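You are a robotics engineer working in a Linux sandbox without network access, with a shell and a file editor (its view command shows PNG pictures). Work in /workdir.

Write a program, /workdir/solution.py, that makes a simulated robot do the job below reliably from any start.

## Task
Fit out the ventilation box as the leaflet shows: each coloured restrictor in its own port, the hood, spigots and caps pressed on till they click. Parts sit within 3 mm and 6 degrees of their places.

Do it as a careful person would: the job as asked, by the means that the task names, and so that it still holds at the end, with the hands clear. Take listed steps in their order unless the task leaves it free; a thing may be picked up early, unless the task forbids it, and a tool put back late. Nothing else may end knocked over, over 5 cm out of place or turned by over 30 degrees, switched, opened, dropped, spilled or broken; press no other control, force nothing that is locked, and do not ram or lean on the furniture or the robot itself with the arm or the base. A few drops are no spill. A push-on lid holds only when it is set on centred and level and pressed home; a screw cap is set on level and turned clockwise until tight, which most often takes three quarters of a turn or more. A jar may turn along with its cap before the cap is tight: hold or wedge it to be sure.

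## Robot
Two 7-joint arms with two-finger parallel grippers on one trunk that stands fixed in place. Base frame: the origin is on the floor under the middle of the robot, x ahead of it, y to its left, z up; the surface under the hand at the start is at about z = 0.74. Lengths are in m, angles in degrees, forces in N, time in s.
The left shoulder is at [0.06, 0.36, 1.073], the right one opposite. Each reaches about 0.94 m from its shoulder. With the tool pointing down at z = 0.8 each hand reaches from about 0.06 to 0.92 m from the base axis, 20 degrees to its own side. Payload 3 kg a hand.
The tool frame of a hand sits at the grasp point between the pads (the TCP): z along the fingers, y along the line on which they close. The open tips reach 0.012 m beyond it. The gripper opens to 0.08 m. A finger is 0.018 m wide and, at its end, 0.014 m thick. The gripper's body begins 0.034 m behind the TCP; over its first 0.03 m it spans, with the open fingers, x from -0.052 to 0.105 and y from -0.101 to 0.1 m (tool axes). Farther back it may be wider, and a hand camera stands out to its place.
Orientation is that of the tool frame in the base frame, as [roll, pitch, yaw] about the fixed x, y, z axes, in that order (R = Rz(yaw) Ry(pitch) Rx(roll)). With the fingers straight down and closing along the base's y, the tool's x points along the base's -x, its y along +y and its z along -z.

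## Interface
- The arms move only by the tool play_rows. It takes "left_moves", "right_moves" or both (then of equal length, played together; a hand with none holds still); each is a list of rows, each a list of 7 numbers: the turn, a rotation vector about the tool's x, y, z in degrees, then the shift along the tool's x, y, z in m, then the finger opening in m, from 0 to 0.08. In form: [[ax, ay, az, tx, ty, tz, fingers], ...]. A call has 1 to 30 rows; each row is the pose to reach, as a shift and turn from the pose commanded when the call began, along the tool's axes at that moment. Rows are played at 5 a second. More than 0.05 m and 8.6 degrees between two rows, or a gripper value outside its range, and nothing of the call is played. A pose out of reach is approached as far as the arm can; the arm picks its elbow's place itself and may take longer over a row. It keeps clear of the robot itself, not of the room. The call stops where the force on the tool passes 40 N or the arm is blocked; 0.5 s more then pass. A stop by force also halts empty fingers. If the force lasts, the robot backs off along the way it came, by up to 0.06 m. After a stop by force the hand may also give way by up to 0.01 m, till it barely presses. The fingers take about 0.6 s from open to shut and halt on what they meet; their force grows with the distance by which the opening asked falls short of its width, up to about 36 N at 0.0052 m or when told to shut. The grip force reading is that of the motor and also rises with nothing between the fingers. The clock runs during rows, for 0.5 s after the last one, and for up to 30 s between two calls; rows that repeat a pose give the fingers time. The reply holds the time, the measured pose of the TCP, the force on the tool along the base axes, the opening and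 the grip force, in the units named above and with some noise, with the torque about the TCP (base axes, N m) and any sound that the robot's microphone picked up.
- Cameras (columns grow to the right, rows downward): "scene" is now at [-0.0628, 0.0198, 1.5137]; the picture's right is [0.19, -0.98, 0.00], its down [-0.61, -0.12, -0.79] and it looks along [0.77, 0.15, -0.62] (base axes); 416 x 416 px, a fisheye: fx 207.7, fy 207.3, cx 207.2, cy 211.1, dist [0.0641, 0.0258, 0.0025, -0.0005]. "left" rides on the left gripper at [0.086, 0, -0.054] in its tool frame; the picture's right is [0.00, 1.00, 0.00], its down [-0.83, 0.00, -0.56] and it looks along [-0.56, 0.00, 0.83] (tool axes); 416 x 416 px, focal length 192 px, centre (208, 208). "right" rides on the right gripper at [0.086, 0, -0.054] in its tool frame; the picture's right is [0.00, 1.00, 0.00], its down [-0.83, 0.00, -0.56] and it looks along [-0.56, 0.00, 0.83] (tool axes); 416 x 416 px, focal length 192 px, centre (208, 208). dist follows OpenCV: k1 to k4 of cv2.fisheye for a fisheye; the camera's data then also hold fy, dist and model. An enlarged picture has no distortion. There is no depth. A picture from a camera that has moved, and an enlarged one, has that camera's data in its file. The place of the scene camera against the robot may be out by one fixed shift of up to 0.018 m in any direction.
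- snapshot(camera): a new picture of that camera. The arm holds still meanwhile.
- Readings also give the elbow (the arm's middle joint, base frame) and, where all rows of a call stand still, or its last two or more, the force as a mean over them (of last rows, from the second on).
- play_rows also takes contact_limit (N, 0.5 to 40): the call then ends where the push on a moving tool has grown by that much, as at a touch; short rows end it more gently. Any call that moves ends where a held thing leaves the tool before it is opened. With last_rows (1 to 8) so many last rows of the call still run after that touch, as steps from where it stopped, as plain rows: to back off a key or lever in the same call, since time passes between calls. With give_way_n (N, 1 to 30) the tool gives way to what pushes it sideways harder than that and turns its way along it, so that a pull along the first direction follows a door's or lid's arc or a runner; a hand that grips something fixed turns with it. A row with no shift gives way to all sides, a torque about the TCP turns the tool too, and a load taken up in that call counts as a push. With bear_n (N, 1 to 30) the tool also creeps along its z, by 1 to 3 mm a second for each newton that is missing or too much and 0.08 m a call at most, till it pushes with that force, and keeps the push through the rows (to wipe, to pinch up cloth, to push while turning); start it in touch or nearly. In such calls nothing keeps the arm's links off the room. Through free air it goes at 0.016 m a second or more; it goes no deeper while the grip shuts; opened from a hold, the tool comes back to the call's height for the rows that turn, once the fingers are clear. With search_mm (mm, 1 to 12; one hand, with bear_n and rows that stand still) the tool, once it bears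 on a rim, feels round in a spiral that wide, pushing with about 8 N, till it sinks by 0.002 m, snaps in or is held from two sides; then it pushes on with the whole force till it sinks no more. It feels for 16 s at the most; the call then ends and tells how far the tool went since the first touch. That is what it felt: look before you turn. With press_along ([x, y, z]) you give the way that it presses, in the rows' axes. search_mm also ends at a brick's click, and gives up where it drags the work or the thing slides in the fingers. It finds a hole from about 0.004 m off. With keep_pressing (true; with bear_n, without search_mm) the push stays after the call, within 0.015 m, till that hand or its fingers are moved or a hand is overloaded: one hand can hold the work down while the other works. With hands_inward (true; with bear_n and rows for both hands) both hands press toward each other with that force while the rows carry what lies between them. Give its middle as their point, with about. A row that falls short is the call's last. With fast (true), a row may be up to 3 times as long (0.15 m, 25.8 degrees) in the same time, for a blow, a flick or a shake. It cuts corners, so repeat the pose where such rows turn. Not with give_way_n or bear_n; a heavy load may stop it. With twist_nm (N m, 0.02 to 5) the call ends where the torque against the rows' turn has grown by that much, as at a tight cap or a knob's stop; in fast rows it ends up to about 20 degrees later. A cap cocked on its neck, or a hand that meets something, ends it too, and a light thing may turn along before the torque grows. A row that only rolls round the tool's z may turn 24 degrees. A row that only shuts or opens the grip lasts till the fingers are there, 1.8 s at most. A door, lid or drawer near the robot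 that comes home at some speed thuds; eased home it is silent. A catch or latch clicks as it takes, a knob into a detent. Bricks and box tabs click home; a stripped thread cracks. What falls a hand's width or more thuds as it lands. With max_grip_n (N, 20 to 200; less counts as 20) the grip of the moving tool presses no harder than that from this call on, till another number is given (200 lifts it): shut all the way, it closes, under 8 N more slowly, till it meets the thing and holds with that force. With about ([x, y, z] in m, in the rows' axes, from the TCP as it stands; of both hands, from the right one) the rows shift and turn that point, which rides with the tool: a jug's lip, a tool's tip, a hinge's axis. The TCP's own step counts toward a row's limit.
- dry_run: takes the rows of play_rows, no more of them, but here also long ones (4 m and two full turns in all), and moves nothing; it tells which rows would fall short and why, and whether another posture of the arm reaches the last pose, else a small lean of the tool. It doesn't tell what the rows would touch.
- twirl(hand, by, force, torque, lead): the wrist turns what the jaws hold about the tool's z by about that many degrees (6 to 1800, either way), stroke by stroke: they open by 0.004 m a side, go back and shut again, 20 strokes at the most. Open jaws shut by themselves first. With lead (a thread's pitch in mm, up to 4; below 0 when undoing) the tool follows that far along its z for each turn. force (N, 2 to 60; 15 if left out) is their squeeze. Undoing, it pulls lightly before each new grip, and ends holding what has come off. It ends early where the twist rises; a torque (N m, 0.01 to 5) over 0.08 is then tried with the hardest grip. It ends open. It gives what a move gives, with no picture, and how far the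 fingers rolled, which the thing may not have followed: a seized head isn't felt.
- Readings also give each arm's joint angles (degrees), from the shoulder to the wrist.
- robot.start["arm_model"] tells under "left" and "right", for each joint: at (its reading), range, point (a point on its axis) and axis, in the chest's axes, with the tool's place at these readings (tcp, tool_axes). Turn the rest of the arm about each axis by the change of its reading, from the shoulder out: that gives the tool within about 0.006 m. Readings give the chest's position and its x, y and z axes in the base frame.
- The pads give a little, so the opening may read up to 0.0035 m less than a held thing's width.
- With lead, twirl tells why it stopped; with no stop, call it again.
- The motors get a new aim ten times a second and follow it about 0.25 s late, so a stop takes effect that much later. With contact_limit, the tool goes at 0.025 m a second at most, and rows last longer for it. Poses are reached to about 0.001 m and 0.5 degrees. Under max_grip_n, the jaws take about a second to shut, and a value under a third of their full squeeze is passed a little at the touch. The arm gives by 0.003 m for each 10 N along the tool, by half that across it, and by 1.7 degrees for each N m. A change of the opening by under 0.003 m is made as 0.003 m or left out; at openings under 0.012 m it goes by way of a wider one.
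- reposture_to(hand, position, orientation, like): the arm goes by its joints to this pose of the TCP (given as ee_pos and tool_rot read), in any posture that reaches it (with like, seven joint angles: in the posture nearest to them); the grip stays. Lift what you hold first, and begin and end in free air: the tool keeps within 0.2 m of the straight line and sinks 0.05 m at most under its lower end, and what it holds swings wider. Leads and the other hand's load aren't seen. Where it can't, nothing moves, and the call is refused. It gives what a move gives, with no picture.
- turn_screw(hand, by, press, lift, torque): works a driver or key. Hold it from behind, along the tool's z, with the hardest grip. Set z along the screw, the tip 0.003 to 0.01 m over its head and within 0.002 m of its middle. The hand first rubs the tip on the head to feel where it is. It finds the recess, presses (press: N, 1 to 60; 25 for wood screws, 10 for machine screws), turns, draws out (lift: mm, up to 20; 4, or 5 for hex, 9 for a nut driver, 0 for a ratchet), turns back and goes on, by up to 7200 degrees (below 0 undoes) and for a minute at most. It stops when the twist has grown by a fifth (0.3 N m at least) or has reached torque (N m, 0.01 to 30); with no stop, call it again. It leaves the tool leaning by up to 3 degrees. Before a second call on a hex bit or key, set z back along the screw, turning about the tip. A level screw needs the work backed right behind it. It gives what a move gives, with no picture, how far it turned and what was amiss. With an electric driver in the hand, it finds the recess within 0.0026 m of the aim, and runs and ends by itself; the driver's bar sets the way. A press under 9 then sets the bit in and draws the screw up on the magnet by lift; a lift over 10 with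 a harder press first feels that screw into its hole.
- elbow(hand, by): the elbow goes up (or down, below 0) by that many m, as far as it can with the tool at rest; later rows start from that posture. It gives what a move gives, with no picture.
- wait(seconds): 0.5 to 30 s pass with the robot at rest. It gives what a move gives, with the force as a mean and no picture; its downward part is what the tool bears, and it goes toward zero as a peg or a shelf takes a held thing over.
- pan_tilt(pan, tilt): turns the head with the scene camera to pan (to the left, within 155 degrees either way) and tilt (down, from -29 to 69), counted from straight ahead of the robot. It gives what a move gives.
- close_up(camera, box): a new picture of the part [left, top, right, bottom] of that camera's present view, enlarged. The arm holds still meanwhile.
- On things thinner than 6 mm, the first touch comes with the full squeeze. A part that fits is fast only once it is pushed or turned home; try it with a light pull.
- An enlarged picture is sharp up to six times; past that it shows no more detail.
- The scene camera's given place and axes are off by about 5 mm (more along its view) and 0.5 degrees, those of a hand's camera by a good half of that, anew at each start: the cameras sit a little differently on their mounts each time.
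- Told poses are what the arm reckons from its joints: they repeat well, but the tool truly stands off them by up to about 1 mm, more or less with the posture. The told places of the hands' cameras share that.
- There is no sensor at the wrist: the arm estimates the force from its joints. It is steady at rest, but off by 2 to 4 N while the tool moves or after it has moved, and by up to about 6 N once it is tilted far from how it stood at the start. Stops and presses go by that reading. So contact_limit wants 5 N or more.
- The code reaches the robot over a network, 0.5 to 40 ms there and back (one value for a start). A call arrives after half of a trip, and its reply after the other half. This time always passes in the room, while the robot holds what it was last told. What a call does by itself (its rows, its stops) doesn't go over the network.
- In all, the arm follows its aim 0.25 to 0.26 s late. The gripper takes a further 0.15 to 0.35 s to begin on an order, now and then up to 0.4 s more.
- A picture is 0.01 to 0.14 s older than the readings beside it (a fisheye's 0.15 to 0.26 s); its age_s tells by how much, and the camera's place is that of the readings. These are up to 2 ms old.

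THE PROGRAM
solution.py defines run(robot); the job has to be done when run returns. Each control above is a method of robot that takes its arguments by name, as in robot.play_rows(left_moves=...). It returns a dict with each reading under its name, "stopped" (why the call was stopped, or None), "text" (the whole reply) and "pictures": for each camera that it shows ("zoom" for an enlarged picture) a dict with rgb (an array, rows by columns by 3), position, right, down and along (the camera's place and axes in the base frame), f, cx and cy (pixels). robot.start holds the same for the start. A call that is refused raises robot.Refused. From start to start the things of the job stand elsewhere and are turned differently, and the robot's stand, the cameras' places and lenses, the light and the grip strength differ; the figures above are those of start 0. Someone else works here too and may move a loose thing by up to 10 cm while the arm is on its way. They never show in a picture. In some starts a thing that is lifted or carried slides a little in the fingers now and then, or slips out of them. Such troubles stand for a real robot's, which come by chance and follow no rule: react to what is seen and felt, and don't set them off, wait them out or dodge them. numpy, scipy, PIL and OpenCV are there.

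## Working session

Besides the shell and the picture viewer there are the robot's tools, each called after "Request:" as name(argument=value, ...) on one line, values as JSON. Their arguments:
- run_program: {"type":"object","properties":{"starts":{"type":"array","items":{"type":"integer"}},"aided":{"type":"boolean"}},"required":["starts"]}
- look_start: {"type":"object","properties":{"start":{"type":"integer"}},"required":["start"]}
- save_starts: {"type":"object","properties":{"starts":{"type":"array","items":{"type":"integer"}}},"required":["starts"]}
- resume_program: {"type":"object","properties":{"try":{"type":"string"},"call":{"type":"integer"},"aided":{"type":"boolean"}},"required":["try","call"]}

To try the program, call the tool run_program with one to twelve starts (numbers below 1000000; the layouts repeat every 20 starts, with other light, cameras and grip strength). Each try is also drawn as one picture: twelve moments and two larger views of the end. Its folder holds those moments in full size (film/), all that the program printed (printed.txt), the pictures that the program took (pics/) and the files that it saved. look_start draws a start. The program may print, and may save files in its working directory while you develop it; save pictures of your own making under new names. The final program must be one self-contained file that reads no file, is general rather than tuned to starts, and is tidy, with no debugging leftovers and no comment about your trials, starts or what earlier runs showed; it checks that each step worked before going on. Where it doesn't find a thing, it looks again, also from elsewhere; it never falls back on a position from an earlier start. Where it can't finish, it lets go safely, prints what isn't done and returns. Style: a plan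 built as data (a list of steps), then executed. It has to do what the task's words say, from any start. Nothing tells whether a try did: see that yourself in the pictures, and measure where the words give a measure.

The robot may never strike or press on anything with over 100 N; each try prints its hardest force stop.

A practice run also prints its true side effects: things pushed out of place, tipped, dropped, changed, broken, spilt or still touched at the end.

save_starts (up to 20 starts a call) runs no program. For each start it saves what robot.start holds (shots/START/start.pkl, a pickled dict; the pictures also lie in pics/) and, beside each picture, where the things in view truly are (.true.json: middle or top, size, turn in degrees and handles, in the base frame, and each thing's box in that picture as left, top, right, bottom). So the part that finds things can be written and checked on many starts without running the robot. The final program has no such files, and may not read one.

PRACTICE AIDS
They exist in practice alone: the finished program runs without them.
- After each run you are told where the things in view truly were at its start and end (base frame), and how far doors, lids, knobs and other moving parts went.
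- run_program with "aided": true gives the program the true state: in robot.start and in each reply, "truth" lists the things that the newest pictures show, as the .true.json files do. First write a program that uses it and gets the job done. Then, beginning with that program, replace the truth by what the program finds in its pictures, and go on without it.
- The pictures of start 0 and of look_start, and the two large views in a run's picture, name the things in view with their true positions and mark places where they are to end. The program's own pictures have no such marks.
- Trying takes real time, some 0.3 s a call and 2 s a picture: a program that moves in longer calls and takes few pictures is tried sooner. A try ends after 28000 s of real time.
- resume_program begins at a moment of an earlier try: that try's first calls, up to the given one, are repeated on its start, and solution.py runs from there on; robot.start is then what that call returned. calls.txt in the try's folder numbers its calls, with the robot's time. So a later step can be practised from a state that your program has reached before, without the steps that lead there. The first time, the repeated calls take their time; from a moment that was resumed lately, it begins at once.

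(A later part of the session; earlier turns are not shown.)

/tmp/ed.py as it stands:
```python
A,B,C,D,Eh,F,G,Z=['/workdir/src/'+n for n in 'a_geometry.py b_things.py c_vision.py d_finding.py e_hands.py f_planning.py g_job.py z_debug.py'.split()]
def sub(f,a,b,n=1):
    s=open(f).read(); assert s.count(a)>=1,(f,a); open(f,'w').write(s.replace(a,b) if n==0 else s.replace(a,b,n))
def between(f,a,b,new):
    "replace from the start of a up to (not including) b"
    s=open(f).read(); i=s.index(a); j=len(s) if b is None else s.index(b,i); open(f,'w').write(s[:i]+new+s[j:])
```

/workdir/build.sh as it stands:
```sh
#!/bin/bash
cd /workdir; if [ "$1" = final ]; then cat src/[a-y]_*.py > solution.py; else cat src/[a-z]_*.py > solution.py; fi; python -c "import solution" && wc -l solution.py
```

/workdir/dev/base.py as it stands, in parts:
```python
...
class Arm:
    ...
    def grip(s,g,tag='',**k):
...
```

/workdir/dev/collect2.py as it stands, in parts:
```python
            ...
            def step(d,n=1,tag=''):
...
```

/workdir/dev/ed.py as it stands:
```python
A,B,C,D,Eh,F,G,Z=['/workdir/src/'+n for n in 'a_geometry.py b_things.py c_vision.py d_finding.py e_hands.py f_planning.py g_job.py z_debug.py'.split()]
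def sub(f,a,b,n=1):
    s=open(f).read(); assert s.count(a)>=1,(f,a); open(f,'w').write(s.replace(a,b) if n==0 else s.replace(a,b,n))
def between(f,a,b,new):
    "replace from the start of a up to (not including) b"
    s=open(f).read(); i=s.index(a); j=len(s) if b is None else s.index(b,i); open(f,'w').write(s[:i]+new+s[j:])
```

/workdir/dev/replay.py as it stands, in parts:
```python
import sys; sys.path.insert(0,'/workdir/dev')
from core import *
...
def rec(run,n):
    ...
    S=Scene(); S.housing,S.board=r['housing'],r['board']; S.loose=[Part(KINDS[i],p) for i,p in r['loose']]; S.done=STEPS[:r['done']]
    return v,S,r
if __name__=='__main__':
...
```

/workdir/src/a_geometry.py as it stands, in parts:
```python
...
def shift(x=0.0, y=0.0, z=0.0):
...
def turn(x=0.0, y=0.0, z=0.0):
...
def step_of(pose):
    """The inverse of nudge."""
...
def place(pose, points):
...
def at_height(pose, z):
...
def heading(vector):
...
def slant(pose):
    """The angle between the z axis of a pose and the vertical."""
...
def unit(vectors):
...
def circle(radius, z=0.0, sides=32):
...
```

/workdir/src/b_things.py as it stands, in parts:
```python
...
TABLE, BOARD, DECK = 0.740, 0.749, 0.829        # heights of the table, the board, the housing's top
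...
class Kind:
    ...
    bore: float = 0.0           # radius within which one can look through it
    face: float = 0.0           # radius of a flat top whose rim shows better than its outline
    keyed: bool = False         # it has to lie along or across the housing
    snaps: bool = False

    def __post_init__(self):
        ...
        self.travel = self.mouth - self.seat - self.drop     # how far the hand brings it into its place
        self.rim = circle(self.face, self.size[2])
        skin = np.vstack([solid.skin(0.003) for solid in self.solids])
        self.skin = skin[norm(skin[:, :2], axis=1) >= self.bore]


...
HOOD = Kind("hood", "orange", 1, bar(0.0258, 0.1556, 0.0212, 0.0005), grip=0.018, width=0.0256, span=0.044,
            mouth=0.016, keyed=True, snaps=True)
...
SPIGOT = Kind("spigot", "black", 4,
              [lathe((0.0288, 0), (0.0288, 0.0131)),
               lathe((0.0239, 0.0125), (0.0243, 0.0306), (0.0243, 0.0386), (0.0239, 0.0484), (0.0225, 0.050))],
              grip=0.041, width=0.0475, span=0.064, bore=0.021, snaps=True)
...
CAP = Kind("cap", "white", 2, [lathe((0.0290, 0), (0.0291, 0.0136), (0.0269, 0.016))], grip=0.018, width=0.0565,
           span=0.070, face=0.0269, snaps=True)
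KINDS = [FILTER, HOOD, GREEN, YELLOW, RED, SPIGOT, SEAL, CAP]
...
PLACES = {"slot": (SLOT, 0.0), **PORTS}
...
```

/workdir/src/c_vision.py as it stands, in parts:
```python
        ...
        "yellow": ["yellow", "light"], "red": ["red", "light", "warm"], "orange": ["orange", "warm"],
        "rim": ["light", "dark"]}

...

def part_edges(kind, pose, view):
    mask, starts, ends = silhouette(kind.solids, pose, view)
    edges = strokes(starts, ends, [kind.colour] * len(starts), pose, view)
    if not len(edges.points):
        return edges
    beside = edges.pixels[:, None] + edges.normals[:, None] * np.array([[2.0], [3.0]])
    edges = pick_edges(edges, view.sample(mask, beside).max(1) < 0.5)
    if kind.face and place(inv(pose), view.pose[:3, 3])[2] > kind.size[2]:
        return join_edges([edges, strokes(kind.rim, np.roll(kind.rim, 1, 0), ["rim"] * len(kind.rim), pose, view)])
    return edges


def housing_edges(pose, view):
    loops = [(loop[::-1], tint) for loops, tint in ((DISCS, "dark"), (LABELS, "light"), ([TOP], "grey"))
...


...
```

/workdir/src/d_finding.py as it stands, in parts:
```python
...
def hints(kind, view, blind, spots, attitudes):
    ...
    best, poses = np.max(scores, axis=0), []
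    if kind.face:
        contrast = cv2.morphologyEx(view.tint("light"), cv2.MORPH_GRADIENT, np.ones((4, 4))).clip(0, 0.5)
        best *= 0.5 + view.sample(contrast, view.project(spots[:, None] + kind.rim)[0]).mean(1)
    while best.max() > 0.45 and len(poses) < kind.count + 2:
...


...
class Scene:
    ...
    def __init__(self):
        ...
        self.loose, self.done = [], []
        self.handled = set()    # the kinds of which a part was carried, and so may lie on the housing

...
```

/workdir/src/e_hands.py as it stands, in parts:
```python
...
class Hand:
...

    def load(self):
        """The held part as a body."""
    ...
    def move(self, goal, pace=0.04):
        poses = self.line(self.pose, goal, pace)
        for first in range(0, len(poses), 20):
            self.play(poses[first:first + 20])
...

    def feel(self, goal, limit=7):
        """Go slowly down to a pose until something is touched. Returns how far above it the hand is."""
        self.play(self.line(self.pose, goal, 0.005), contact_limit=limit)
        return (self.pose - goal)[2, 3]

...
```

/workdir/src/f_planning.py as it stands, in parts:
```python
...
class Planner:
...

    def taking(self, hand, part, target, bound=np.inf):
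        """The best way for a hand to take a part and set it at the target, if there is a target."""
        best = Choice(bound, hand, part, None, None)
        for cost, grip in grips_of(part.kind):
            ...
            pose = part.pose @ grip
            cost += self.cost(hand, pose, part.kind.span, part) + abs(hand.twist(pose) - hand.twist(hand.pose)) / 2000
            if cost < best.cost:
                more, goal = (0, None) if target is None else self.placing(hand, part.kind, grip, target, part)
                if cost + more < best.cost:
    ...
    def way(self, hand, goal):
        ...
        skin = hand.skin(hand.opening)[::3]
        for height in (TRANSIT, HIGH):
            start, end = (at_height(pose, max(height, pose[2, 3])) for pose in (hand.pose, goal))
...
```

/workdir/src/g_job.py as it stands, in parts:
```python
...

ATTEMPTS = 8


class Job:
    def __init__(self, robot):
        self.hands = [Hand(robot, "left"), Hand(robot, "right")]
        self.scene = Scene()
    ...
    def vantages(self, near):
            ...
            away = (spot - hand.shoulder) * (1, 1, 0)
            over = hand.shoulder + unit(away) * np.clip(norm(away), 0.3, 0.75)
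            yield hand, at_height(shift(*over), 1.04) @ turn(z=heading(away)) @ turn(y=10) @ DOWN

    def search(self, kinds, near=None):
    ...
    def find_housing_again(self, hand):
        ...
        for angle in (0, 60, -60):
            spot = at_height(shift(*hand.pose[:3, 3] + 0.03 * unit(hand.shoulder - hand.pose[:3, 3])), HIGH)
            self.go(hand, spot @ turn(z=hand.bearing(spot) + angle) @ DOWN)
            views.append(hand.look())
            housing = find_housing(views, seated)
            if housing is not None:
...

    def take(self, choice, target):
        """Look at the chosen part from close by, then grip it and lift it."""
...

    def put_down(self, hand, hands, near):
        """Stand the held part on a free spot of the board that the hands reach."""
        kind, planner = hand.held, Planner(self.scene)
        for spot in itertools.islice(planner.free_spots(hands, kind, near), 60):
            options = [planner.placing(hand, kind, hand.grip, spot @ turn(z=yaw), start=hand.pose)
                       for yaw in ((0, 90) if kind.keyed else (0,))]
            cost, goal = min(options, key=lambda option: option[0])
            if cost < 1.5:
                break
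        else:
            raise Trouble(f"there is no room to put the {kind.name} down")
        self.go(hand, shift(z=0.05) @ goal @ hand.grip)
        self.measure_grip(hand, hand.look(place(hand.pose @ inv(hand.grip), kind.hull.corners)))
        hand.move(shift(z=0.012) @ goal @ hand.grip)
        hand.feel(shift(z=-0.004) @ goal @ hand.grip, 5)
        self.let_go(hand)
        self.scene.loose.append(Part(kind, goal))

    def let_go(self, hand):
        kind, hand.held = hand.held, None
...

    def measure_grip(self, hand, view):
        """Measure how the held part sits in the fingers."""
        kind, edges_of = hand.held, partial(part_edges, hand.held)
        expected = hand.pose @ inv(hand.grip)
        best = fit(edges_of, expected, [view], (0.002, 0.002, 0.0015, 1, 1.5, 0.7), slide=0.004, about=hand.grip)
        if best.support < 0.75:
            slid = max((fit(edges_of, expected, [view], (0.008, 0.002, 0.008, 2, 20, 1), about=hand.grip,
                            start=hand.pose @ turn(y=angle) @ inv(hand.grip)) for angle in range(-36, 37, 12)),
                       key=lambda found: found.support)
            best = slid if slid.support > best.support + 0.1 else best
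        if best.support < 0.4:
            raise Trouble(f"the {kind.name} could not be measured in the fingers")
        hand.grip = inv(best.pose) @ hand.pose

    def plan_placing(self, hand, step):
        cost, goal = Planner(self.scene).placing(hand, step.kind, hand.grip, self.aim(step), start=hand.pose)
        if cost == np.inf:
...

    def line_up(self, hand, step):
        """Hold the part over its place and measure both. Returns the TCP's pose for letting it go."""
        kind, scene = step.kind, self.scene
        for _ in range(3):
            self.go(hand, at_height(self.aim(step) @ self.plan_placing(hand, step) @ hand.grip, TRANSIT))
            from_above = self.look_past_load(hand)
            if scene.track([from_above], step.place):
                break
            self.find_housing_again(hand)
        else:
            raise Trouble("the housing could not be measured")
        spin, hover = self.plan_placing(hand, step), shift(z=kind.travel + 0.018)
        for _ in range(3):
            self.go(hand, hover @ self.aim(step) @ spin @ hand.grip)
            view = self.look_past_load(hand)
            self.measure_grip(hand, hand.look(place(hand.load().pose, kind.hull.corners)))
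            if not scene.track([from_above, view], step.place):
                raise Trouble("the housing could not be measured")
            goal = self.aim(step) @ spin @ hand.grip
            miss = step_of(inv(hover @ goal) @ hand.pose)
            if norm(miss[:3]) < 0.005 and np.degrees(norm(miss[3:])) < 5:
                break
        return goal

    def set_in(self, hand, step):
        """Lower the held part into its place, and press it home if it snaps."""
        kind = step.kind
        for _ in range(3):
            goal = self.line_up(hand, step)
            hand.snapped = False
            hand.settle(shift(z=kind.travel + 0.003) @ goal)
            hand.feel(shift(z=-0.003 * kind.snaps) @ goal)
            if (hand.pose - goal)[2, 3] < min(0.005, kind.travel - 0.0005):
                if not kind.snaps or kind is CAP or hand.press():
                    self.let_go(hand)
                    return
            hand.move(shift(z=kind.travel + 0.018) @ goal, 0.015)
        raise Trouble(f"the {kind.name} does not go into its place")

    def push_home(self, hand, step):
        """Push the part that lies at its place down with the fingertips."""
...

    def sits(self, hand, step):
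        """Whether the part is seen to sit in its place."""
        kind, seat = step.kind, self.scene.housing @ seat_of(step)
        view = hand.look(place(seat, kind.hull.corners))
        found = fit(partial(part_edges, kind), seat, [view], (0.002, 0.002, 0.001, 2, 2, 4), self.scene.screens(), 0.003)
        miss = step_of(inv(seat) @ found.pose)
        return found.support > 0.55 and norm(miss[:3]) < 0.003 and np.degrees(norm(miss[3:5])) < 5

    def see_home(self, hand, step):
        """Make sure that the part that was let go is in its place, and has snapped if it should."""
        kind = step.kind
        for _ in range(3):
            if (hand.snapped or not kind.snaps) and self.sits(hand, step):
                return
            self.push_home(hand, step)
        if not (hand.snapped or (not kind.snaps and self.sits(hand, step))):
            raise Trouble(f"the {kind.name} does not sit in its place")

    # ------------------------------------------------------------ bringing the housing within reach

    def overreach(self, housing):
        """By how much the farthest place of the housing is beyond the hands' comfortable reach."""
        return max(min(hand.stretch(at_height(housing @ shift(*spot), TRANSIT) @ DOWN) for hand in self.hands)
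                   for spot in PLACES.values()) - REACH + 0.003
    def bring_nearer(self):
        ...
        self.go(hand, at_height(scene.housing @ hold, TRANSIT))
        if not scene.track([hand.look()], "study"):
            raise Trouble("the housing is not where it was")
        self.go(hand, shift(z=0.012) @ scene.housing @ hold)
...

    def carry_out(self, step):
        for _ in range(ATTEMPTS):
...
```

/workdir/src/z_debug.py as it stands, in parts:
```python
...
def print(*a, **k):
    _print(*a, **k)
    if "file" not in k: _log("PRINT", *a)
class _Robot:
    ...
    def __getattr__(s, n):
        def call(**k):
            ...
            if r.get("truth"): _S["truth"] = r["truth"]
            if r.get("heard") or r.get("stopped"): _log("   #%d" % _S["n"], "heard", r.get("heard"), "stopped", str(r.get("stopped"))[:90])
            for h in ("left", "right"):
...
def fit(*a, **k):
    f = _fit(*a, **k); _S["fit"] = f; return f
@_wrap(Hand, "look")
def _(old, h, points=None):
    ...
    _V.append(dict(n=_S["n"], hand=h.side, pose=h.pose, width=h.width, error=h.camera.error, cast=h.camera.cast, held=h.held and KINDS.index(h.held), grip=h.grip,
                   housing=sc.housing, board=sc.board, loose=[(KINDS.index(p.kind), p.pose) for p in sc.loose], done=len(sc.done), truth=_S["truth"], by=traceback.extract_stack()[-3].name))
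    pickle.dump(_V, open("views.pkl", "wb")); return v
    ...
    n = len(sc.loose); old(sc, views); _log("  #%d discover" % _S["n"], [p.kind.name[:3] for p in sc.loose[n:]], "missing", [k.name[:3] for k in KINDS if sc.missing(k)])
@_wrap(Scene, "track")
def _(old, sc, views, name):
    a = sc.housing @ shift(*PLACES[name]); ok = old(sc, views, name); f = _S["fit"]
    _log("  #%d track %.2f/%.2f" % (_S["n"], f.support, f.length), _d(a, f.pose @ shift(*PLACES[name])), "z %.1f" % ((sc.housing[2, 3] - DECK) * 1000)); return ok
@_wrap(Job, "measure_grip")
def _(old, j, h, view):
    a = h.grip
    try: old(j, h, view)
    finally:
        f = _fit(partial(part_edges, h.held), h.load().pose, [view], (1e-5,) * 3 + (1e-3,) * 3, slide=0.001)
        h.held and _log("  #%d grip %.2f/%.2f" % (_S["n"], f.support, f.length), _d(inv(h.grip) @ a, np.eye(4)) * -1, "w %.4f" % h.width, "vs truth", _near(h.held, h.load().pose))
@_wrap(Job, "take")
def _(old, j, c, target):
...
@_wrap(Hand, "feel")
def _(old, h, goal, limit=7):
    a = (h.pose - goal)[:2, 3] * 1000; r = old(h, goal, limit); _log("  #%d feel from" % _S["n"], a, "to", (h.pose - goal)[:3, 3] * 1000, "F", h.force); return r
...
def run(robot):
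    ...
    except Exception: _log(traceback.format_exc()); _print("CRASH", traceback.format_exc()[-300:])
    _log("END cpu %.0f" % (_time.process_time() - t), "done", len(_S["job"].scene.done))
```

View /tmp/a.png

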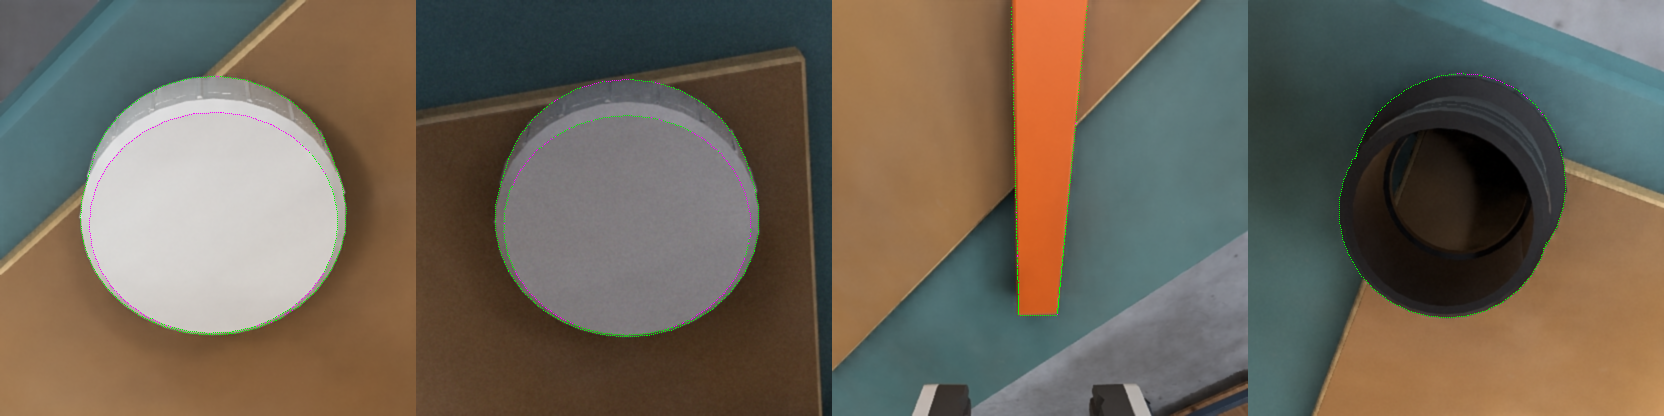

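```bash
cd /workdir && python - <<'E'
import sys; sys.path.insert(0,'/workdir/dev')
from ed import *
sub(B,'''    face: float = 0.0           # radius of a flat top whose rim shows better than its outline
''',''); sub(B,"face=0.0269, ",""); sub(B,'''        self.rim = circle(self.face, self.size[2])
''','')
sub(C,'"rim": ["light", "dark"]','"any": ["light", "dark"]')
between(C,'def part_edges','def housing_edges','''def part_edges(kind, pose, view):
    mask, starts, ends = silhouette(kind.solids, pose, view)
    tint = "any" if kind is CAP and pose[2, 3] > DECK - 0.03 else kind.colour
    edges = strokes(starts, ends, [tint] * len(starts), pose, view)
    if not len(edges.points):
        return edges
    beside = edges.pixels[:, None] + edges.normals[:, None] * np.array([[2.0], [3.0]])
    return pick_edges(edges, view.sample(mask, beside).max(1) < 0.5)


''')
sub(D,"    if kind.face:\n","    if kind is CAP:     # it hardly differs from the housing in colour\n")
sub(D,"spots[:, None] + kind.rim","spots[:, None] + circle(0.029, 0.0136)")

# hands
sub(Eh,'''    def load(self):''','''    def drawn_in(self, pose):
        """The pose, brought nearer to the shoulder if it is out of reach."""
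        while self.stretch(pose) > REACH:
            pose = shift(*0.005 * unit((self.shoulder - pose[:3, 3]) * (1, 1, 0))) @ pose
        return pose

    def load(self):''')
sub(Eh,'''        poses = self.line(self.pose, goal, pace)
''','''        poses = self.line(self.pose, goal, pace) + [goal]
''')
sub(Eh,'''        self.play(self.line(self.pose, goal, 0.005), contact_limit=limit)
''','''        pace = max(0.0025, norm((goal - self.pose)[:3, 3]) / 10)
        self.play(self.line(self.pose, goal, pace), contact_limit=limit)
''')
sub(Eh,"def feel(self, goal, limit=7):","def feel(self, goal, limit=6):")
sub(Z,"def _(old, h, goal, limit=7):","def _(old, h, goal, limit=6):")

between(F,'        for height in (TRANSIT, HIGH):',None,'''        start, end = (at_height(pose, max(TRANSIT, pose[2, 3])) for pose in (hand.pose, goal))
        start, end = hand.drawn_in(start), hand.drawn_in(end)
        corners = [hand.pose, start, end, goal]
        if any(self.scene.gaps(place(pose, skin)).min() < 0.012 for pose in hand.line(start, end)):
            corners[2:2] = [hand.drawn_in(at_height(pose, HIGH)) for pose in (start, end)]
        return [pose for last, pose in zip(corners, corners[1:]) if not np.allclose(last, pose, atol=0.002)] or [goal]
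''')
sub(F,'''    def taking(self, hand, part, target, bound=np.inf):
        """The best way for a hand to take a part and set it at the target, if there is a target."""
''','''    def taking(self, hand, part, target, bound=np.inf):
        """The best way for a hand to take a part and set it at the target, if there is a target."""
''')
sub(F,'''abs(hand.twist(pose) - hand.twist(hand.pose)) / 2000
            if cost < best.cost:''','''abs(hand.twist(pose) - hand.twist(hand.pose)) / 2000
            cost += sum(norm((pose - failed)[:3]) < 0.7 for failed in self.scene.failed)
            if cost < best.cost:''')
sub(F,'''norm((pose - failed)[:3]) < 0.7 for failed in self.scene.failed)''','''np.allclose(pose, failed, atol=0.45) and norm((pose - failed)[:3, 3]) < 0.03
                        for failed in self.scene.failed)''')
sub(D,'''        self.handled = set() ''','''        self.failed = []        # poses of the TCP from which a part was to be taken in vain
        self.handled = set() ''')

sub(G,'''            over = hand.shoulder + unit(away) * np.clip(norm(away), 0.3, 0.75)
            yield hand, at_height(shift(*over), 1.04) @ turn(z=heading(away)) @ turn(y=10) @ DOWN
''','''            over = hand.shoulder + unit(away) * max(norm(away), 0.3)
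            yield hand, hand.drawn_in(at_height(shift(*over), 1.04) @ turn(z=heading(away)) @ turn(y=10) @ DOWN)
''')
sub(G,'''            spot = at_height(shift(*hand.pose[:3, 3] + 0.03 * unit(hand.shoulder - hand.pose[:3, 3])), HIGH)
            self.go(hand, spot @ turn(z=hand.bearing(spot) + angle) @ DOWN)
            views.append(hand.look())
''','''            spot = at_height(shift(*self.scene.housing[:3, 3]), HIGH)
            self.go(hand, hand.drawn_in(spot @ turn(z=hand.bearing(spot) + angle) @ DOWN))
            views.append(hand.look())
''')
between(G,'    def take(self','    def put_down','''    def inspect(self, hand, part, grip):
        """Measure a part from where it is to be gripped, and from more sides if that leaves a doubt."""
        kind, over = part.kind, shift(z=0.10) @ part.pose @ grip
        stands = [over]
        if kind.round and kind.keyed:
            stands.insert(0, at_height(shift(*(part.pose - over @ MOUNT)[:3, 3]) @ over, TRANSIT))
        first = len(stands)
        for height, angle in itertools.product((TRANSIT, HIGH), (70, -70)):
            spot = at_height(shift(*part.pose[:3, 3]), max(height, over[2, 3]))
            stands.append(spot @ turn(z=heading(-over[:, 0]) + angle) @ DOWN)
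        views = []
        for number, stand in enumerate(map(hand.drawn_in, stands), 1):
            if stand is not over and Planner(self.scene).cost(hand, stand, kind.span) > 1:
                continue
            self.go(hand, stand)
            views.append(hand.look(place(part.pose, kind.hull.corners)))
            if number >= first:
                found = self.scene.measure(kind, part.pose, views, part)
                plain = slant(found.pose) < 3 and abs(found.pose[2, 3] - BOARD) < 0.003
                if found.support < 0.15 or (found.support > 0.7 and (plain or number > first)):
                    break
        if found.support < 0.5 or found.length < 0.06:
            self.scene.loose.remove(part)
            self.scene.discover([hand.look()])
            raise Trouble(f"the {kind.name} is not where it was")
        part.pose = found.pose

    def take(self, choice, target):
        """Look at the chosen part from close by, then grip it and lift it."""
        hand, part, kind = choice.hand, choice.part, choice.part.kind
        hand.opening = kind.span
        self.scene.failed.append(part.pose @ choice.grip)
        self.inspect(hand, part, choice.grip)
        choice = Planner(self.scene, self.scene.failed.pop()).taking(hand, part, target)
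''')
between(G,'        self.scene.failed.append(part.pose @ choice.grip)\n','    def put_down','''        try:
            self.inspect(hand, part, choice.grip)
            choice = Planner(self.scene).taking(hand, part, target)
            if choice.grip is None:
                raise Trouble(f"the {kind.name} cannot be taken as planned")
            self.grasp(hand, part, choice.grip)
        except Trouble:
            self.scene.failed += [] if choice.grip is None else [part.pose @ choice.grip]
            raise
        self.scene.loose.remove(part)
        self.scene.handled.add(kind)
        hand.move(shift(z=0.03) @ hand.pose, 0.015)

    def grasp(self, hand, part, grip):
        kind = part.kind

        def above(height):
            return part.pose @ shift(z=height) @ grip

        clear = kind.size[2] - kind.grip + 0.020
        self.go(hand, above(clear))
        hand.settle(above(clear), 0.0008)
        if hand.feel(above(0)) > 0.003:
            hand.move(above(0.05))
            raise Trouble(f"the fingers met something on their way to the {kind.name}")
        hand.set_fingers(0.0)
        if abs(hand.width - kind.width) > 0.002:
            hand.set_fingers(kind.span)
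            hand.move(above(0.05))
            raise Trouble(f"the fingers did not close on the {kind.name}")
        hand.held, hand.grip = kind, inv(part.pose) @ hand.pose

''')
between(G,'    def measure_grip','    def plan_placing','''    def measure_grip(self, hand, view):
        """Measure how the held part sits in the fingers: as it was taken, or slid, or swung."""
        measure = partial(fit, partial(part_edges, hand.held), hand.load().pose, [view], about=hand.grip)
        best = measure(freedom=(0.001, 0.001, 0.0004, 0.4, 0.4, 0.7), slide=0.004)
        if best.support < 0.85:
            slid = measure(freedom=(0.002, 0.001, 0.005, 1, 2, 0.7))
            best = slid if slid.support > best.support + 0.12 else best
        if best.support < 0.65:
            swung = max((measure(freedom=(0.003, 0.001, 0.004, 2, 20, 1),
                                 start=hand.pose @ turn(y=angle) @ inv(hand.grip)) for angle in range(-36, 37, 12)),
                        key=lambda found: found.support)
            best = swung if swung.support > best.support + 0.15 else best
        if best.support > 0.4:
            hand.grip = inv(best.pose) @ hand.pose

''')
between(G,'    def line_up','    def push_home','''    def line_up(self, hand, step):
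        """Hold the part over its place and measure both. Returns the TCP's pose for letting it go."""
        kind, scene = step.kind, self.scene
        for _ in range(3):
            self.go(hand, at_height(self.aim(step) @ self.plan_placing(hand, step) @ hand.grip, TRANSIT))
            if scene.track(self.look_past_load(hand), step.place) > 0.45:
                break
            self.find_housing_again(hand)
        else:
            raise Trouble("the housing could not be measured")
        spin, hover = self.plan_placing(hand, step), shift(z=kind.travel + 0.018)
        for _ in range(3):
            self.go(hand, hover @ self.aim(step) @ spin @ hand.grip)
            scene.track(self.look_past_load(hand), step.place, 0.001)
            self.measure_grip(hand, hand.look(place(hand.load().pose, kind.hull.corners)))
            goal = self.aim(step) @ spin @ hand.grip
            miss = step_of(inv(hover @ goal) @ hand.pose)
            if norm(miss[:3]) < 0.005 and np.degrees(norm(miss[3:])) < 5:
                break
        return goal

    def enters(self, hand, kind, goal):
        """Lower the held part, and press it home if it snaps and the grip allows. Returns whether it went in."""
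        hand.snapped = False
        hand.settle(shift(z=kind.travel + 0.003) @ goal)
        hand.feel(shift(z=-0.003 * kind.snaps) @ goal)
        if (hand.pose - goal)[2, 3] > min(0.005, kind.travel - 0.0005):
            return False
        return hand.press() if kind in (HOOD, SPIGOT) and norm(hand.grip[:2, 3]) < 0.012 else True

    def set_in(self, hand, step):
        """Bring the held part into its place and let it go; where it meets the rim, try a little aside."""
        kind = step.kind
        for probes in PROBES:
            goal = self.line_up(hand, step)
            for along, across in probes:
                aside = shift(*(goal @ (along, across, 0, 0))[:2])
                if self.enters(hand, kind, aside @ goal):
                    self.let_go(hand)
                    return
                hand.move(at_height(hand.pose, goal[2, 3] + kind.travel + 0.004), 0.015)
            hand.move(shift(z=kind.travel + 0.018) @ goal, 0.015)
        raise Trouble(f"the {kind.name} does not go into its place")

''')
sub(G,'''ATTEMPTS = 8
''','''ATTEMPTS = 8
# Offsets along the tool's x and y at which a part is tried in its place; each row follows a new look.
PROBES = [[(0, 0)],
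          [(0, 0), (0.0015, 0), (-0.0015, 0)],
          [(0, 0.0015), (0, -0.0015), (0.003, 0), (-0.003, 0)]]
''')
between(G,'    def sits','    # ------------------------------------------------------------ bringing','''    def sits(self, hand, step):
        """Whether the part is seen to sit in its place."""
        kind, seat = step.kind, self.scene.housing @ seat_of(step)
        view = hand.look(place(seat, kind.hull.corners))
        found = fit(partial(part_edges, kind), seat, [view], (0.001, 0.001, 0.0004, 0.7, 0.7, 4),
                    self.scene.screens(), 0.003)
        miss = step_of(inv(seat) @ found.pose)
        return found.support > 0.55 and norm(miss[:3]) < 0.003 and np.degrees(norm(miss[3:5])) < 4

    def see_home(self, hand, step):
        """Make sure that the part that was let go is in its place, and has snapped if it should."""
        kind = step.kind
        for force in (36, 44):
            if (hand.snapped or not kind.snaps) and self.sits(hand, step):
                return
            self.push_home(hand, step, force)
            if hand.snapped:
                return
        if kind.snaps or not self.sits(hand, step):
            self.scene.loose.append(Part(kind, self.scene.housing @ seat_of(step)))
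            raise Trouble(f"the {kind.name} does not sit in its place")

''')
sub(G,"def push_home(self, hand, step):","def push_home(self, hand, step, force):")
sub(G,'''            hand.press()
        hand.move(shift(z=0.02) @ clear''','''            hand.press(force)
        hand.move(shift(z=0.02) @ clear''')
sub(G,'''        if not scene.track([hand.look()], "study"):
            raise Trouble("the housing is not where it was")''','''        if scene.track(hand.look(), "study") < 0.45:
            raise Trouble("the housing is not where it was")''')
sub(G,'''        if not scene.track([hand.look()], "study"):
            self.find''','''        if scene.track(hand.look(), "study") < 0.45:
            self.find''')
between(G,'    def carry_out',None,'''    def attempt(self, name, action):
        """Try an action until it works, each time with empty hands. Returns whether it did."""
        for _ in range(ATTEMPTS):
            try:
                if self.busy.held:
                    self.put_down(self.busy, [self.busy], self.busy.pose[:3, 3])
                action()
                return True
            except Trouble as trouble:
                print(f"{name}: {trouble}")
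        return False

    def carry_out(self, step):
        hand = self.fetch(step)
        self.set_in(hand, step)
        self.see_home(hand, step)
        self.scene.done.append(step)

    def withdraw(self):
        for hand in sorted(self.hands, key=lambda hand: hand is not self.busy):
            self.park(hand)


def run(robot):
    job = Job(robot)
    plan = [("find the things", job.survey),
            ("bring the housing within reach", job.bring_nearer),
            *((f"{step.kind.name} at {step.place}", partial(job.carry_out, step)) for step in STEPS)]
    while plan and job.attempt(*plan[0]):
        del plan[0]
    if job.scene.board is not None:
        job.attempt("take the hands away", job.withdraw)
    print("Not done: " + ", ".join(name for name, _ in plan) if plan else "The ventilation box is fitted out.")
''')

# debug tail
between(Z,'@_wrap(Scene, "track")','@_wrap(Job, "take")','''@_wrap(Scene, "track")
def _(old, sc, view, name, play=0.005):
    a = sc.housing @ shift(*PLACES[name]); s = old(sc, view, name, play); f = _S["fit"]
    _log("  #%d track %.2f/%.2f" % (_S["n"], f.support, f.length), _d(a, f.pose @ shift(*PLACES[name])), "z %.1f" % ((sc.housing[2, 3] - DECK) * 1000)); return s
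@_wrap(Job, "measure_grip")
def _(old, j, h, view):
    a = h.grip; _S["sup"] = []
    old(j, h, view)
    _log("  #%d grip %s" % (_S["n"], ",".join("%.2f" % s for s in _S["sup"][:2] + ([max(_S["sup"][2:])] if _S["sup"][2:] else []))), _d(inv(h.grip) @ a, np.eye(4)) * -1, "w %.4f" % h.width, "vs truth", _near(h.held, h.load().pose))
''')
sub(Z,'''_S["fit"] = f; return f''','''_S["fit"] = f; _S["sup"].append(f.support); return f''')
sub(Z,'"n": 0}','"n": 0, "sup": []}')
sub(Z,'''    _print(*a, **k)
    if "file" not in k: _log("PRINT", *a)''','''    if "file" in k: _print(*a, **k)
    else: _log("PRINT", *a)''')
sub(Z,'''_log("END cpu %.0f" % (_time.process_time() - t), "done", len(_S["job"].scene.done))''','''_log("END cpu %.0f" % (_time.process_time() - t), "done", len(_S["job"].scene.done)); _print("done", len(_S["job"].scene.done))''')
sub(Z,'''str(r.get("stopped"))[:90])''','''str(r.get("stopped"))[11:60])''')
sub(Z,'''            if r.get("heard") or r.get("stopped"): _log''','''            if r.get("heard") not in (None, "snap") or (r.get("stopped") and "as was asked" not in r["stopped"]): _log''')
sub(Z,'''done=len(sc.done), truth''','''done=len(sc.done), stand=sc.stand, handled=[KINDS.index(k) for k in sc.handled], truth''')
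sub('/workdir/dev/replay.py',"    return v,S,r","    S.stand=r.get('stand'); S.handled={KINDS[i] for i in r.get('handled',[])}\n    return v,S,r")
E
sed -n '/def take/,/def grasp/p' src/g_job.py; ./build.sh; sed -n 1,40p /tmp/t9.py
```

```text
    def take(self, choice, target):
        """Look at the chosen part from close by, then grip it and lift it."""
        hand, part, kind = choice.hand, choice.part, choice.part.kind
        hand.opening = kind.span
        try:
            self.inspect(hand, part, choice.grip)
            choice = Planner(self.scene).taking(hand, part, target)
            if choice.grip is None:
                raise Trouble(f"the {kind.name} cannot be taken as planned")
            self.grasp(hand, part, choice.grip)
        except Trouble:
            self.scene.failed += [] if choice.grip is None else [part.pose @ choice.grip]
            raise
        self.scene.loose.remove(part)
        self.scene.handled.add(kind)
        hand.move(shift(z=0.03) @ hand.pose, 0.015)

    def grasp(self, hand, part, grip):
1534 solution.py
import sys; sys.path.insert(0,'dev')
from core import *
for run in RUNS:
    L,T,cams,H=calibrated(run); V=[l['view'] for l in L if l['tag']=='over']
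    S=Scene(); S.housing=H; S.board=find_board(V,H)
    t=time.time(); S.discover(V); out=[]
    for p in S.loose:
        tr=[t_ for t_ in T if kind_of(t_) is p.kind]; d=min(norm(p.pose[:2,3]-t_['centre'][:2]) for t_ in tr)
        out.append('%s %.0f%s'%(p.kind.name[:3],d*1000,'/%.0f'%slant(p.pose) if slant(p.pose)>4 else ''))
    print(run[-4:],round(time.time()-t),len(S.loose),[k.name for k in KINDS if S.missing(k)],', '.join(out))
```

```bash
cd /workdir && python - <<'E'
import sys; sys.path.insert(0,'/workdir/dev')
from ed import *
sub(G,"        views = []\n        for number, stand","        views, found = [], Fit(part.pose, 0.0, 0.0)\n        for number, stand")
between(G,'    def put_down','    def let_go','''    def put_down(self, hand, hands, near):
        """Stand the held part on a free spot of the board that the hands reach."""
        kind, planner = hand.held, Planner(self.scene)
        spots = list(itertools.islice(planner.free_spots(hands, kind, near), 80))
        if not spots:
            raise Trouble(f"there is no room to put the {kind.name} down")
        options = (planner.placing(hand, kind, hand.grip, spot @ turn(z=yaw), start=hand.pose)
                   for spot in spots for yaw in ((0, 90) if kind.keyed else (0,)))
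        as_it_hangs = spots[0] @ turn(z=hand.bearing(spots[0])) @ shift(z=kind.grip) @ DOWN @ inv(hand.grip)
        goal = next((pose for cost, pose in options if cost < 1.5), as_it_hangs)
        self.go(hand, shift(z=0.05) @ goal @ hand.grip)
        hand.feel(shift(z=0.008) @ goal @ hand.grip)
        if not hand.stopped:
            hand.feel(shift(z=-0.004) @ goal @ hand.grip)
        self.let_go(hand)
        self.scene.loose.append(Part(kind, goal))

''')
E
./build.sh; python /tmp/t9.py | cut -c1-200; cat > dev/summ.py <<'E'
import sys,glob,re
for d in sorted(glob.glob('/workdir/runs/'+sys.argv[1]+'*'),key=lambda d:int(d.split('start')[1])):
    L=open(d+'/log.txt').read().split('\n'); out=[]; step=''; feels=0; last=None; rep=0
    def add(s):
        global last,rep
        key=re.sub(r'#\d+','',s)
        if key==last: rep+=1; out[-1]=out[-1].split(' x')[0]+' x%d'%(rep+1)
        else: out.append(s); last=key; rep=0
    n='#0'; yaws=[]
    for l in L:
        m=re.search(r'#\d+',l); n=m.group(0) if m else n
        if 'STEP' in l:
            if feels>2+('cap' in step): add('%s feels %d'%(step,feels))
            step=l.split(' ',maxsplit=0)[0].split(n)[1].strip().replace(' restrictor','')+n; feels=0
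        elif 'feel' in l: feels+=1
        elif 'PRINT' in l and 'fitted' not in l: add(n+' '+l.split('PRINT')[1].strip().replace(' restrictor','')[:75])
        elif 'heard' in l: add(n+' '+l.split('heard')[1].strip()[:60])
        elif 'nearer' in l and not re.search(r'(\S+) -> \1',l): add(l[7:50])
        elif ' sits ' in l:
            if 'False' in l: add(n+' sits '+l.split('sits')[1][:10]+' F')
            m=re.search(r'yaw (\S+)',l)
            if m and abs(int(m.group(1)))>3: add(n+' yaw '+m.group(1))
        elif ' grip ' in l:
            s=[float(x) for x in l.split('grip ')[1].split()[0].split(',')]
            if len(s)>1 and (max(s)<.6 or s[1]>s[0]+.12 or s[-1]>max(s[:2])+.15): add(n+' grip '+l.split('grip ')[1].split(' w ')[0].replace('  ',' '))
        elif ' track ' in l and float(l.split('track ')[1][:4])<.5: add(n+' track '+l.split('track ')[1][:9])
        elif 'Error' in l: add(l)
        elif 'END' in l:
            if feels>3: add('%s feels %d'%(step,feels))
            add(l.strip())
    print('==',d.split('/')[-1],'; '.join(out)[:int(sys.argv[2]) if len(sys.argv)>2 else 900], '' if not out else '|| '+out[-1])
E
```

```text
1533 solution.py
rt20 16 16 [] fil 2, hoo 1, gre 5, yel 1, yel 1, red 2, spi 3, spi 2, spi 2, spi 1, sea 1, sea 1, sea 2, sea 1, cap 1, cap 194
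rt32 9 14 ['spigot'] fil 1, hoo 1/9, gre 2, yel 0, yel 1, red 0, spi 0, spi 0, sea 1, sea 1, sea 1, sea 1, cap 1, cap 195
rt35 9 16 [] fil 3, hoo 1, gre 2, yel 1, yel 0, red 2, spi 2, spi 2, spi 2, spi 6/16, sea 1, sea 1, sea 2, sea 2/15, cap 1, cap 1
rt43 9 16 [] fil 2, hoo 2, gre 1, yel 0, yel 1, red 1, spi 1, spi 2, spi 1, spi 1, sea 3/12, sea 2, sea 1, sea 1, cap 2, cap 5/17
rt47 9 16 [] fil 2, hoo 1, gre 1, yel 1, yel 0, red 1, spi 3, spi 2, spi 3, spi 8/14, sea 3, sea 2, sea 2, sea 3, cap 1/16, cap 112/18
rt51 9 16 [] fil 12/8, hoo 1, gre 1, yel 1, yel 3, red 2, spi 1, spi 2, spi 2, spi 6/10, sea 2, sea 2, sea 1, sea 1, cap 0, cap 184/17
rt62 11 16 [] fil 2, hoo 1, gre 2, yel 2, yel 0, red 1, spi 2, spi 1, spi 1, spi 1, sea 1, sea 1, sea 1/15, sea 1, cap 1, cap 222
rt73 11 16 [] fil 1, hoo 2/6, gre 0, yel 1, yel 1, red 2, spi 1, spi 1, spi 1, spi 1, sea 1, sea 1, sea 1, sea 1/16, cap 1, cap 160
rt84 12 14 ['green restrictor', 'spigot'] fil 1, hoo 2, yel 1, yel 1, red 2, spi 1, spi 2, spi 5, sea 1, sea 1, sea 1, sea 1, cap 112/13, cap 1
```

Request:
run_program(starts=[101,105,108,120], aided=true)

```text
start 101: the program ran to its end; ended at 575 s after 426 calls; force stops 0; side effects: none; picture: runs/021_start101/film.png
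truly, at the start (base frame, m): air distribution housing middle [0.632, -0.043, 0.793], turned -88.0 degrees; pleated filter middle [0.619, 0.207, 0.785], turned -88.0 degrees; green flow restrictor middle [0.444, 0.004, 0.76], turned 110.0 degrees; yellow flow restrictor middle [0.477, 0.184, 0.76], turned -112.0 degrees; red flow restrictor middle [0.435, 0.081, 0.76], turned 48.0 degrees; yellow flow restrictor middle [0.46, -0.092, 0.76], turned -177.0 degrees; blue duct seal middle [0.464, -0.189, 0.754], turned 158.0 degrees; blue duct seal middle [0.596, -0.377, 0.754], turned 164.0 degrees; blue duct seal middle [0.677, -0.362, 0.754], turned -88.0 degrees; blue duct seal middle [0.604, -0.464, 0.754], turned 91.0 degrees; orange filter hood middle [0.658, 0.263, 0.759], turned 78.0 degrees; black duct spigot middle [0.53, -0.275, 0.774], turned -3.0 degrees; black duct spigot middle [0.712, -0.456, 0.774], turned -170.0 degrees; black duct spigot middle [0.463, -0.467, 0.774], turned -76.0 degrees; black duct spigot middle [0.662, -0.283, 0.774], turned -15.0 degrees; white blanking cap middle [0.467, 0.358, 0.757], turned -149.0 degrees
truly, at the end (base frame, m): air distribution housing middle [0.632, -0.043, 0.793], turned -88.0 degrees; yellow flow restrictor middle [0.59, -0.094, 0.84], turned -85.0 degrees; blue duct seal middle [0.59, -0.094, 0.848], turned -166.0 degrees; blue duct seal middle [0.681, -0.176, 0.848], turned -73.0 degrees; blue duct seal middle [0.587, -0.009, 0.848], turned 132.0 degrees; orange filter hood middle [0.629, 0.064, 0.84], turned 93.0 degrees; black duct spigot middle [0.59, -0.094, 0.854], turned 16.0 degrees; black duct spigot middle [0.675, -0.006, 0.854], turned -135.0 degrees; black duct spigot middle [0.68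, -0.176, 0.854], turned -41.0 degrees; black duct spigot middle [0.587, -0.009, 0.854], turned 25.0 degrees; white blanking cap middle [0.678, -0.091, 0.837], turned -161.0 degrees; white blanking cap middle [0.592, -0.179, 0.837], turned -91.0 degrees
done 16

start 105: the program ran to its end; ended at 680 s after 487 calls; force stops 0; side effects: none; picture: runs/021_start105/film.png
truly, at the start (base frame, m): air distribution housing middle [0.722, 0.08, 0.793], turned -91.0 degrees; pleated filter middle [0.721, 0.33, 0.785], turned -91.0 degrees; green flow restrictor middle [0.573, 0.138, 0.76], turned -91.0 degrees; yellow flow restrictor middle [0.52, 0.123, 0.76], turned 89.0 degrees; red flow restrictor middle [0.553, 0.231, 0.76], turned 1.0 degrees; yellow flow restrictor middle [0.541, 0.067, 0.76], turned 3.0 degrees; blue duct seal middle [0.662, -0.263, 0.754], turned -68.0 degrees; blue duct seal middle [0.654, -0.37, 0.753], turned 179.0 degrees; blue duct seal middle [0.749, -0.161, 0.754], turned 10.0 degrees; blue duct seal middle [0.748, -0.364, 0.754], turned -51.0 degrees; orange filter hood middle [0.707, 0.398, 0.759], turned 75.0 degrees; black duct spigot middle [0.539, -0.096, 0.774], turned 1.0 degrees; black duct spigot middle [0.527, -0.211, 0.774], turned -88.0 degrees; black duct spigot middle [0.527, -0.334, 0.774], turned 33.0 degrees; black duct spigot middle [0.664, -0.154, 0.774], turned -91.0 degrees; white blanking cap middle [0.539, 0.305, 0.757], turned 172.0 degrees
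truly, at the end (base frame, m): air distribution housing middle [0.722, 0.08, 0.793], turned -91.0 degrees; yellow flow restrictor middle [0.678, 0.031, 0.84], turned 91.0 degrees; blue duct seal middle [0.764, -0.055, 0.848], turned -42.0 degrees; blue duct seal middle [0.677, 0.031, 0.848], turned -16.0 degrees; orange filter hood middle [0.724, 0.187, 0.84], turned 89.0 degrees; black duct spigot middle [0.764, -0.055, 0.854], turned -6.0 degrees; black duct spigot middle [0.767, 0.115, 0.854], turned -55.0 degrees; black duct spigot middle [0.677, 0.031, 0.854], turned 59.0 degrees; black duct spigot middle [0.679, 0.116, 0.854], turned -43.0 degrees; white blanking cap middle [0.765, 0.03, 0.837], turned 164.0 degrees; white blanking cap middle [0.676, -0.054, 0.837], turned 153.0 degrees
done 16

start 108: the program ran to its end; ended at 585 s after 456 calls; force stops 0; side effects: none; picture: runs/021_start108/film.png
truly, at the start (base frame, m): air distribution housing middle [0.516, 0.086, 0.793], turned -89.0 degrees; pleated filter middle [0.506, 0.336, 0.785], turned -89.0 degrees; green flow restrictor middle [0.324, 0.392, 0.76], turned 55.0 degrees; yellow flow restrictor middle [0.345, -0.076, 0.76], turned -159.0 degrees; red flow restrictor middle [0.346, 0.067, 0.76], turned 23.0 degrees; yellow flow restrictor middle [0.37, 0.005, 0.76], turned -96.0 degrees; blue duct seal middle [0.466, -0.235, 0.754], turned -89.0 degrees; blue duct seal middle [0.479, -0.374, 0.752], turned -59.0 degrees; blue duct seal middle [0.584, -0.136, 0.754], turned 170.0 degrees; blue duct seal middle [0.578, -0.231, 0.754], turned -122.0 degrees; orange filter hood middle [0.589, 0.435, 0.759], turned -41.0 degrees; black duct spigot middle [0.375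, -0.151, 0.774], turned -89.0 degrees; black duct spigot middle [0.376, -0.236, 0.774], turned -89.0 degrees; black duct spigot middle [0.329, -0.377, 0.77], turned 27.0 degrees; black duct spigot middle [0.494, -0.144, 0.774], turned 11.0 degrees; white blanking cap middle [0.316, 0.292, 0.757], turned 99.0 degrees
truly, at the end (base frame, m): air distribution housing middle [0.516, 0.086, 0.793], turned -89.0 degrees; yellow flow restrictor middle [0.473, 0.036, 0.84], turned -89.0 degrees; blue duct seal middle [0.473, 0.036, 0.848], turned -65.0 degrees; blue duct seal middle [0.561, -0.048, 0.848], turned -27.0 degrees; blue duct seal middle [0.47, 0.12, 0.848], turned -164.0 degrees; blue duct seal middle [0.559, 0.123, 0.848], turned -103.0 degrees; orange filter hood middle [0.514, 0.193, 0.84], turned -89.0 degrees; black duct spigot middle [0.473, 0.035, 0.854], turned -83.0 degrees; black duct spigot middle [0.559, 0.122, 0.854], turned -53.0 degrees; black duct spigot middle [0.471, 0.12, 0.854], turned 89.0 degrees; black duct spigot middle [0.562, -0.048, 0.854], turned 18.0 degrees; white blanking cap middle [0.561, 0.037, 0.837], turned 97.0 degrees; white blanking cap middle [0.474, -0.05, 0.837], turned -111.0 degrees
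done 16

start 120: the program ran to its end; ended at 610 s after 464 calls; force stops 0; side effects: none; picture: runs/021_start120/film.png
truly, at the start (base frame, m): air distribution housing middle [0.712, 0.119, 0.793], turned -91.0 degrees; pleated filter middle [0.71, 0.369, 0.785], turned -91.0 degrees; green flow restrictor middle [0.559, 0.193, 0.76], turned 100.0 degrees; yellow flow restrictor middle [0.512, 0.032, 0.76], turned 12.0 degrees; red flow restrictor middle [0.583, 0.022, 0.76], turned -1.0 degrees; yellow flow restrictor middle [0.561, 0.101, 0.76], turned -91.0 degrees; blue duct seal middle [0.653, -0.2, 0.754], turned -91.0 degrees; blue duct seal middle [0.652, -0.285, 0.754], turned -91.0 degrees; blue duct seal middle [0.743, -0.201, 0.754], turned -91.0 degrees; blue duct seal middle [0.746, -0.297, 0.754], turned -101.0 degrees; orange filter hood middle [0.734, 0.501, 0.759], turned -121.0 degrees; black duct spigot middle [0.55, -0.059, 0.774], turned 158.0 degrees; black duct spigot middle [0.563, -0.199, 0.774], turned -91.0 degrees; black duct spigot middle [0.505, -0.312, 0.772], turned 130.0 degrees; black duct spigot middle [0.772, -0.109, 0.774], turned -63.0 degrees; white blanking cap middle [0.556, 0.337, 0.757], turned -100.0 degrees
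truly, at the end (base frame, m): air distribution housing middle [0.712, 0.119, 0.793], turned -91.0 degrees; yellow flow restrictor middle [0.668, 0.07, 0.84], turned -90.0 degrees; blue duct seal middle [0.754, -0.016, 0.848], turned -51.0 degrees; blue duct seal middle [0.666, 0.07, 0.848], turned -76.0 degrees; orange filter hood middle [0.713, 0.226, 0.84], turned -91.0 degrees; black duct spigot middle [0.756, 0.154, 0.854], turned -177.0 degrees; black duct spigot middle [0.754, -0.016, 0.854], turned -66.0 degrees; black duct spigot middle [0.667, 0.07, 0.854], turned 154.0 degrees; black duct spigot middle [0.668, 0.155, 0.854], turned -83.0 degrees; white blanking cap middle [0.755, 0.069, 0.837], turned -117.0 degrees; white blanking cap middle [0.666, -0.015, 0.837], turned -159.0 degrees
done 16
```

```bash
cd /workdir && python dev/summ.py 021; grep -h ' sits ' runs/021*/log.txt | awk '{print $4}' | cut -c1-4 | sort -n | head -8 | xargs; grep -h 'yaw' runs/021*/log.txt | awk '{print $NF}' | xargs
```

```text
== 021_start101 hood slot#44 feels 3; 575.2 END cpu 71 done 16 || 575.2 END cpu 71 done 16
== 021_start105 #168 yaw -4; #280 seal at lounge: the fingers did not close on the seal x2; #315 seal at lounge: the seal cannot be set in as it is held; seal lounge#297 feels 3; cap spare 1#413 feels 4; 680.5 END cpu 97 done 16 || 680.5 END cpu 97 done 16
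== 021_start108 #78 green at lounge: the fingers did not close on the green; #88 green at lounge: the green is not where it was; #138 yaw -4; #185 yaw -6; #271 spigot at study: the spigot is not where it was; #392 cap at spare 1: the right hand fell short x3; 585.2 END cpu 77 done 16 || 585.2 END cpu 77 done 16
== 021_start120 #31 None stopped row 4 (left hand): the held thing left the tool; #31 filter at slot: the filter slipped out of the fingers; #147 grip 0.84,0.99 [ 1.4 0.1 -1.3 0. -3.2 -0.2]; #175 yaw 16; #182 spigot at lounge: the fingers did not close on the spigot; #190 spigot at lounge: the spigot is not where it was; #222 spigot at bed 1: the spigot is not where it was; 610.2 END cpu 86 done 16 || 610.2 END cpu 86 done 16
0.69 0.77 0.79 0.80 0.81 0.82 0.83 0.86
0 2 -0 3 -1 0 1 1 3 2 -4 0 0 1 -4 0 -6 0 -0 1 -3 1 16
```

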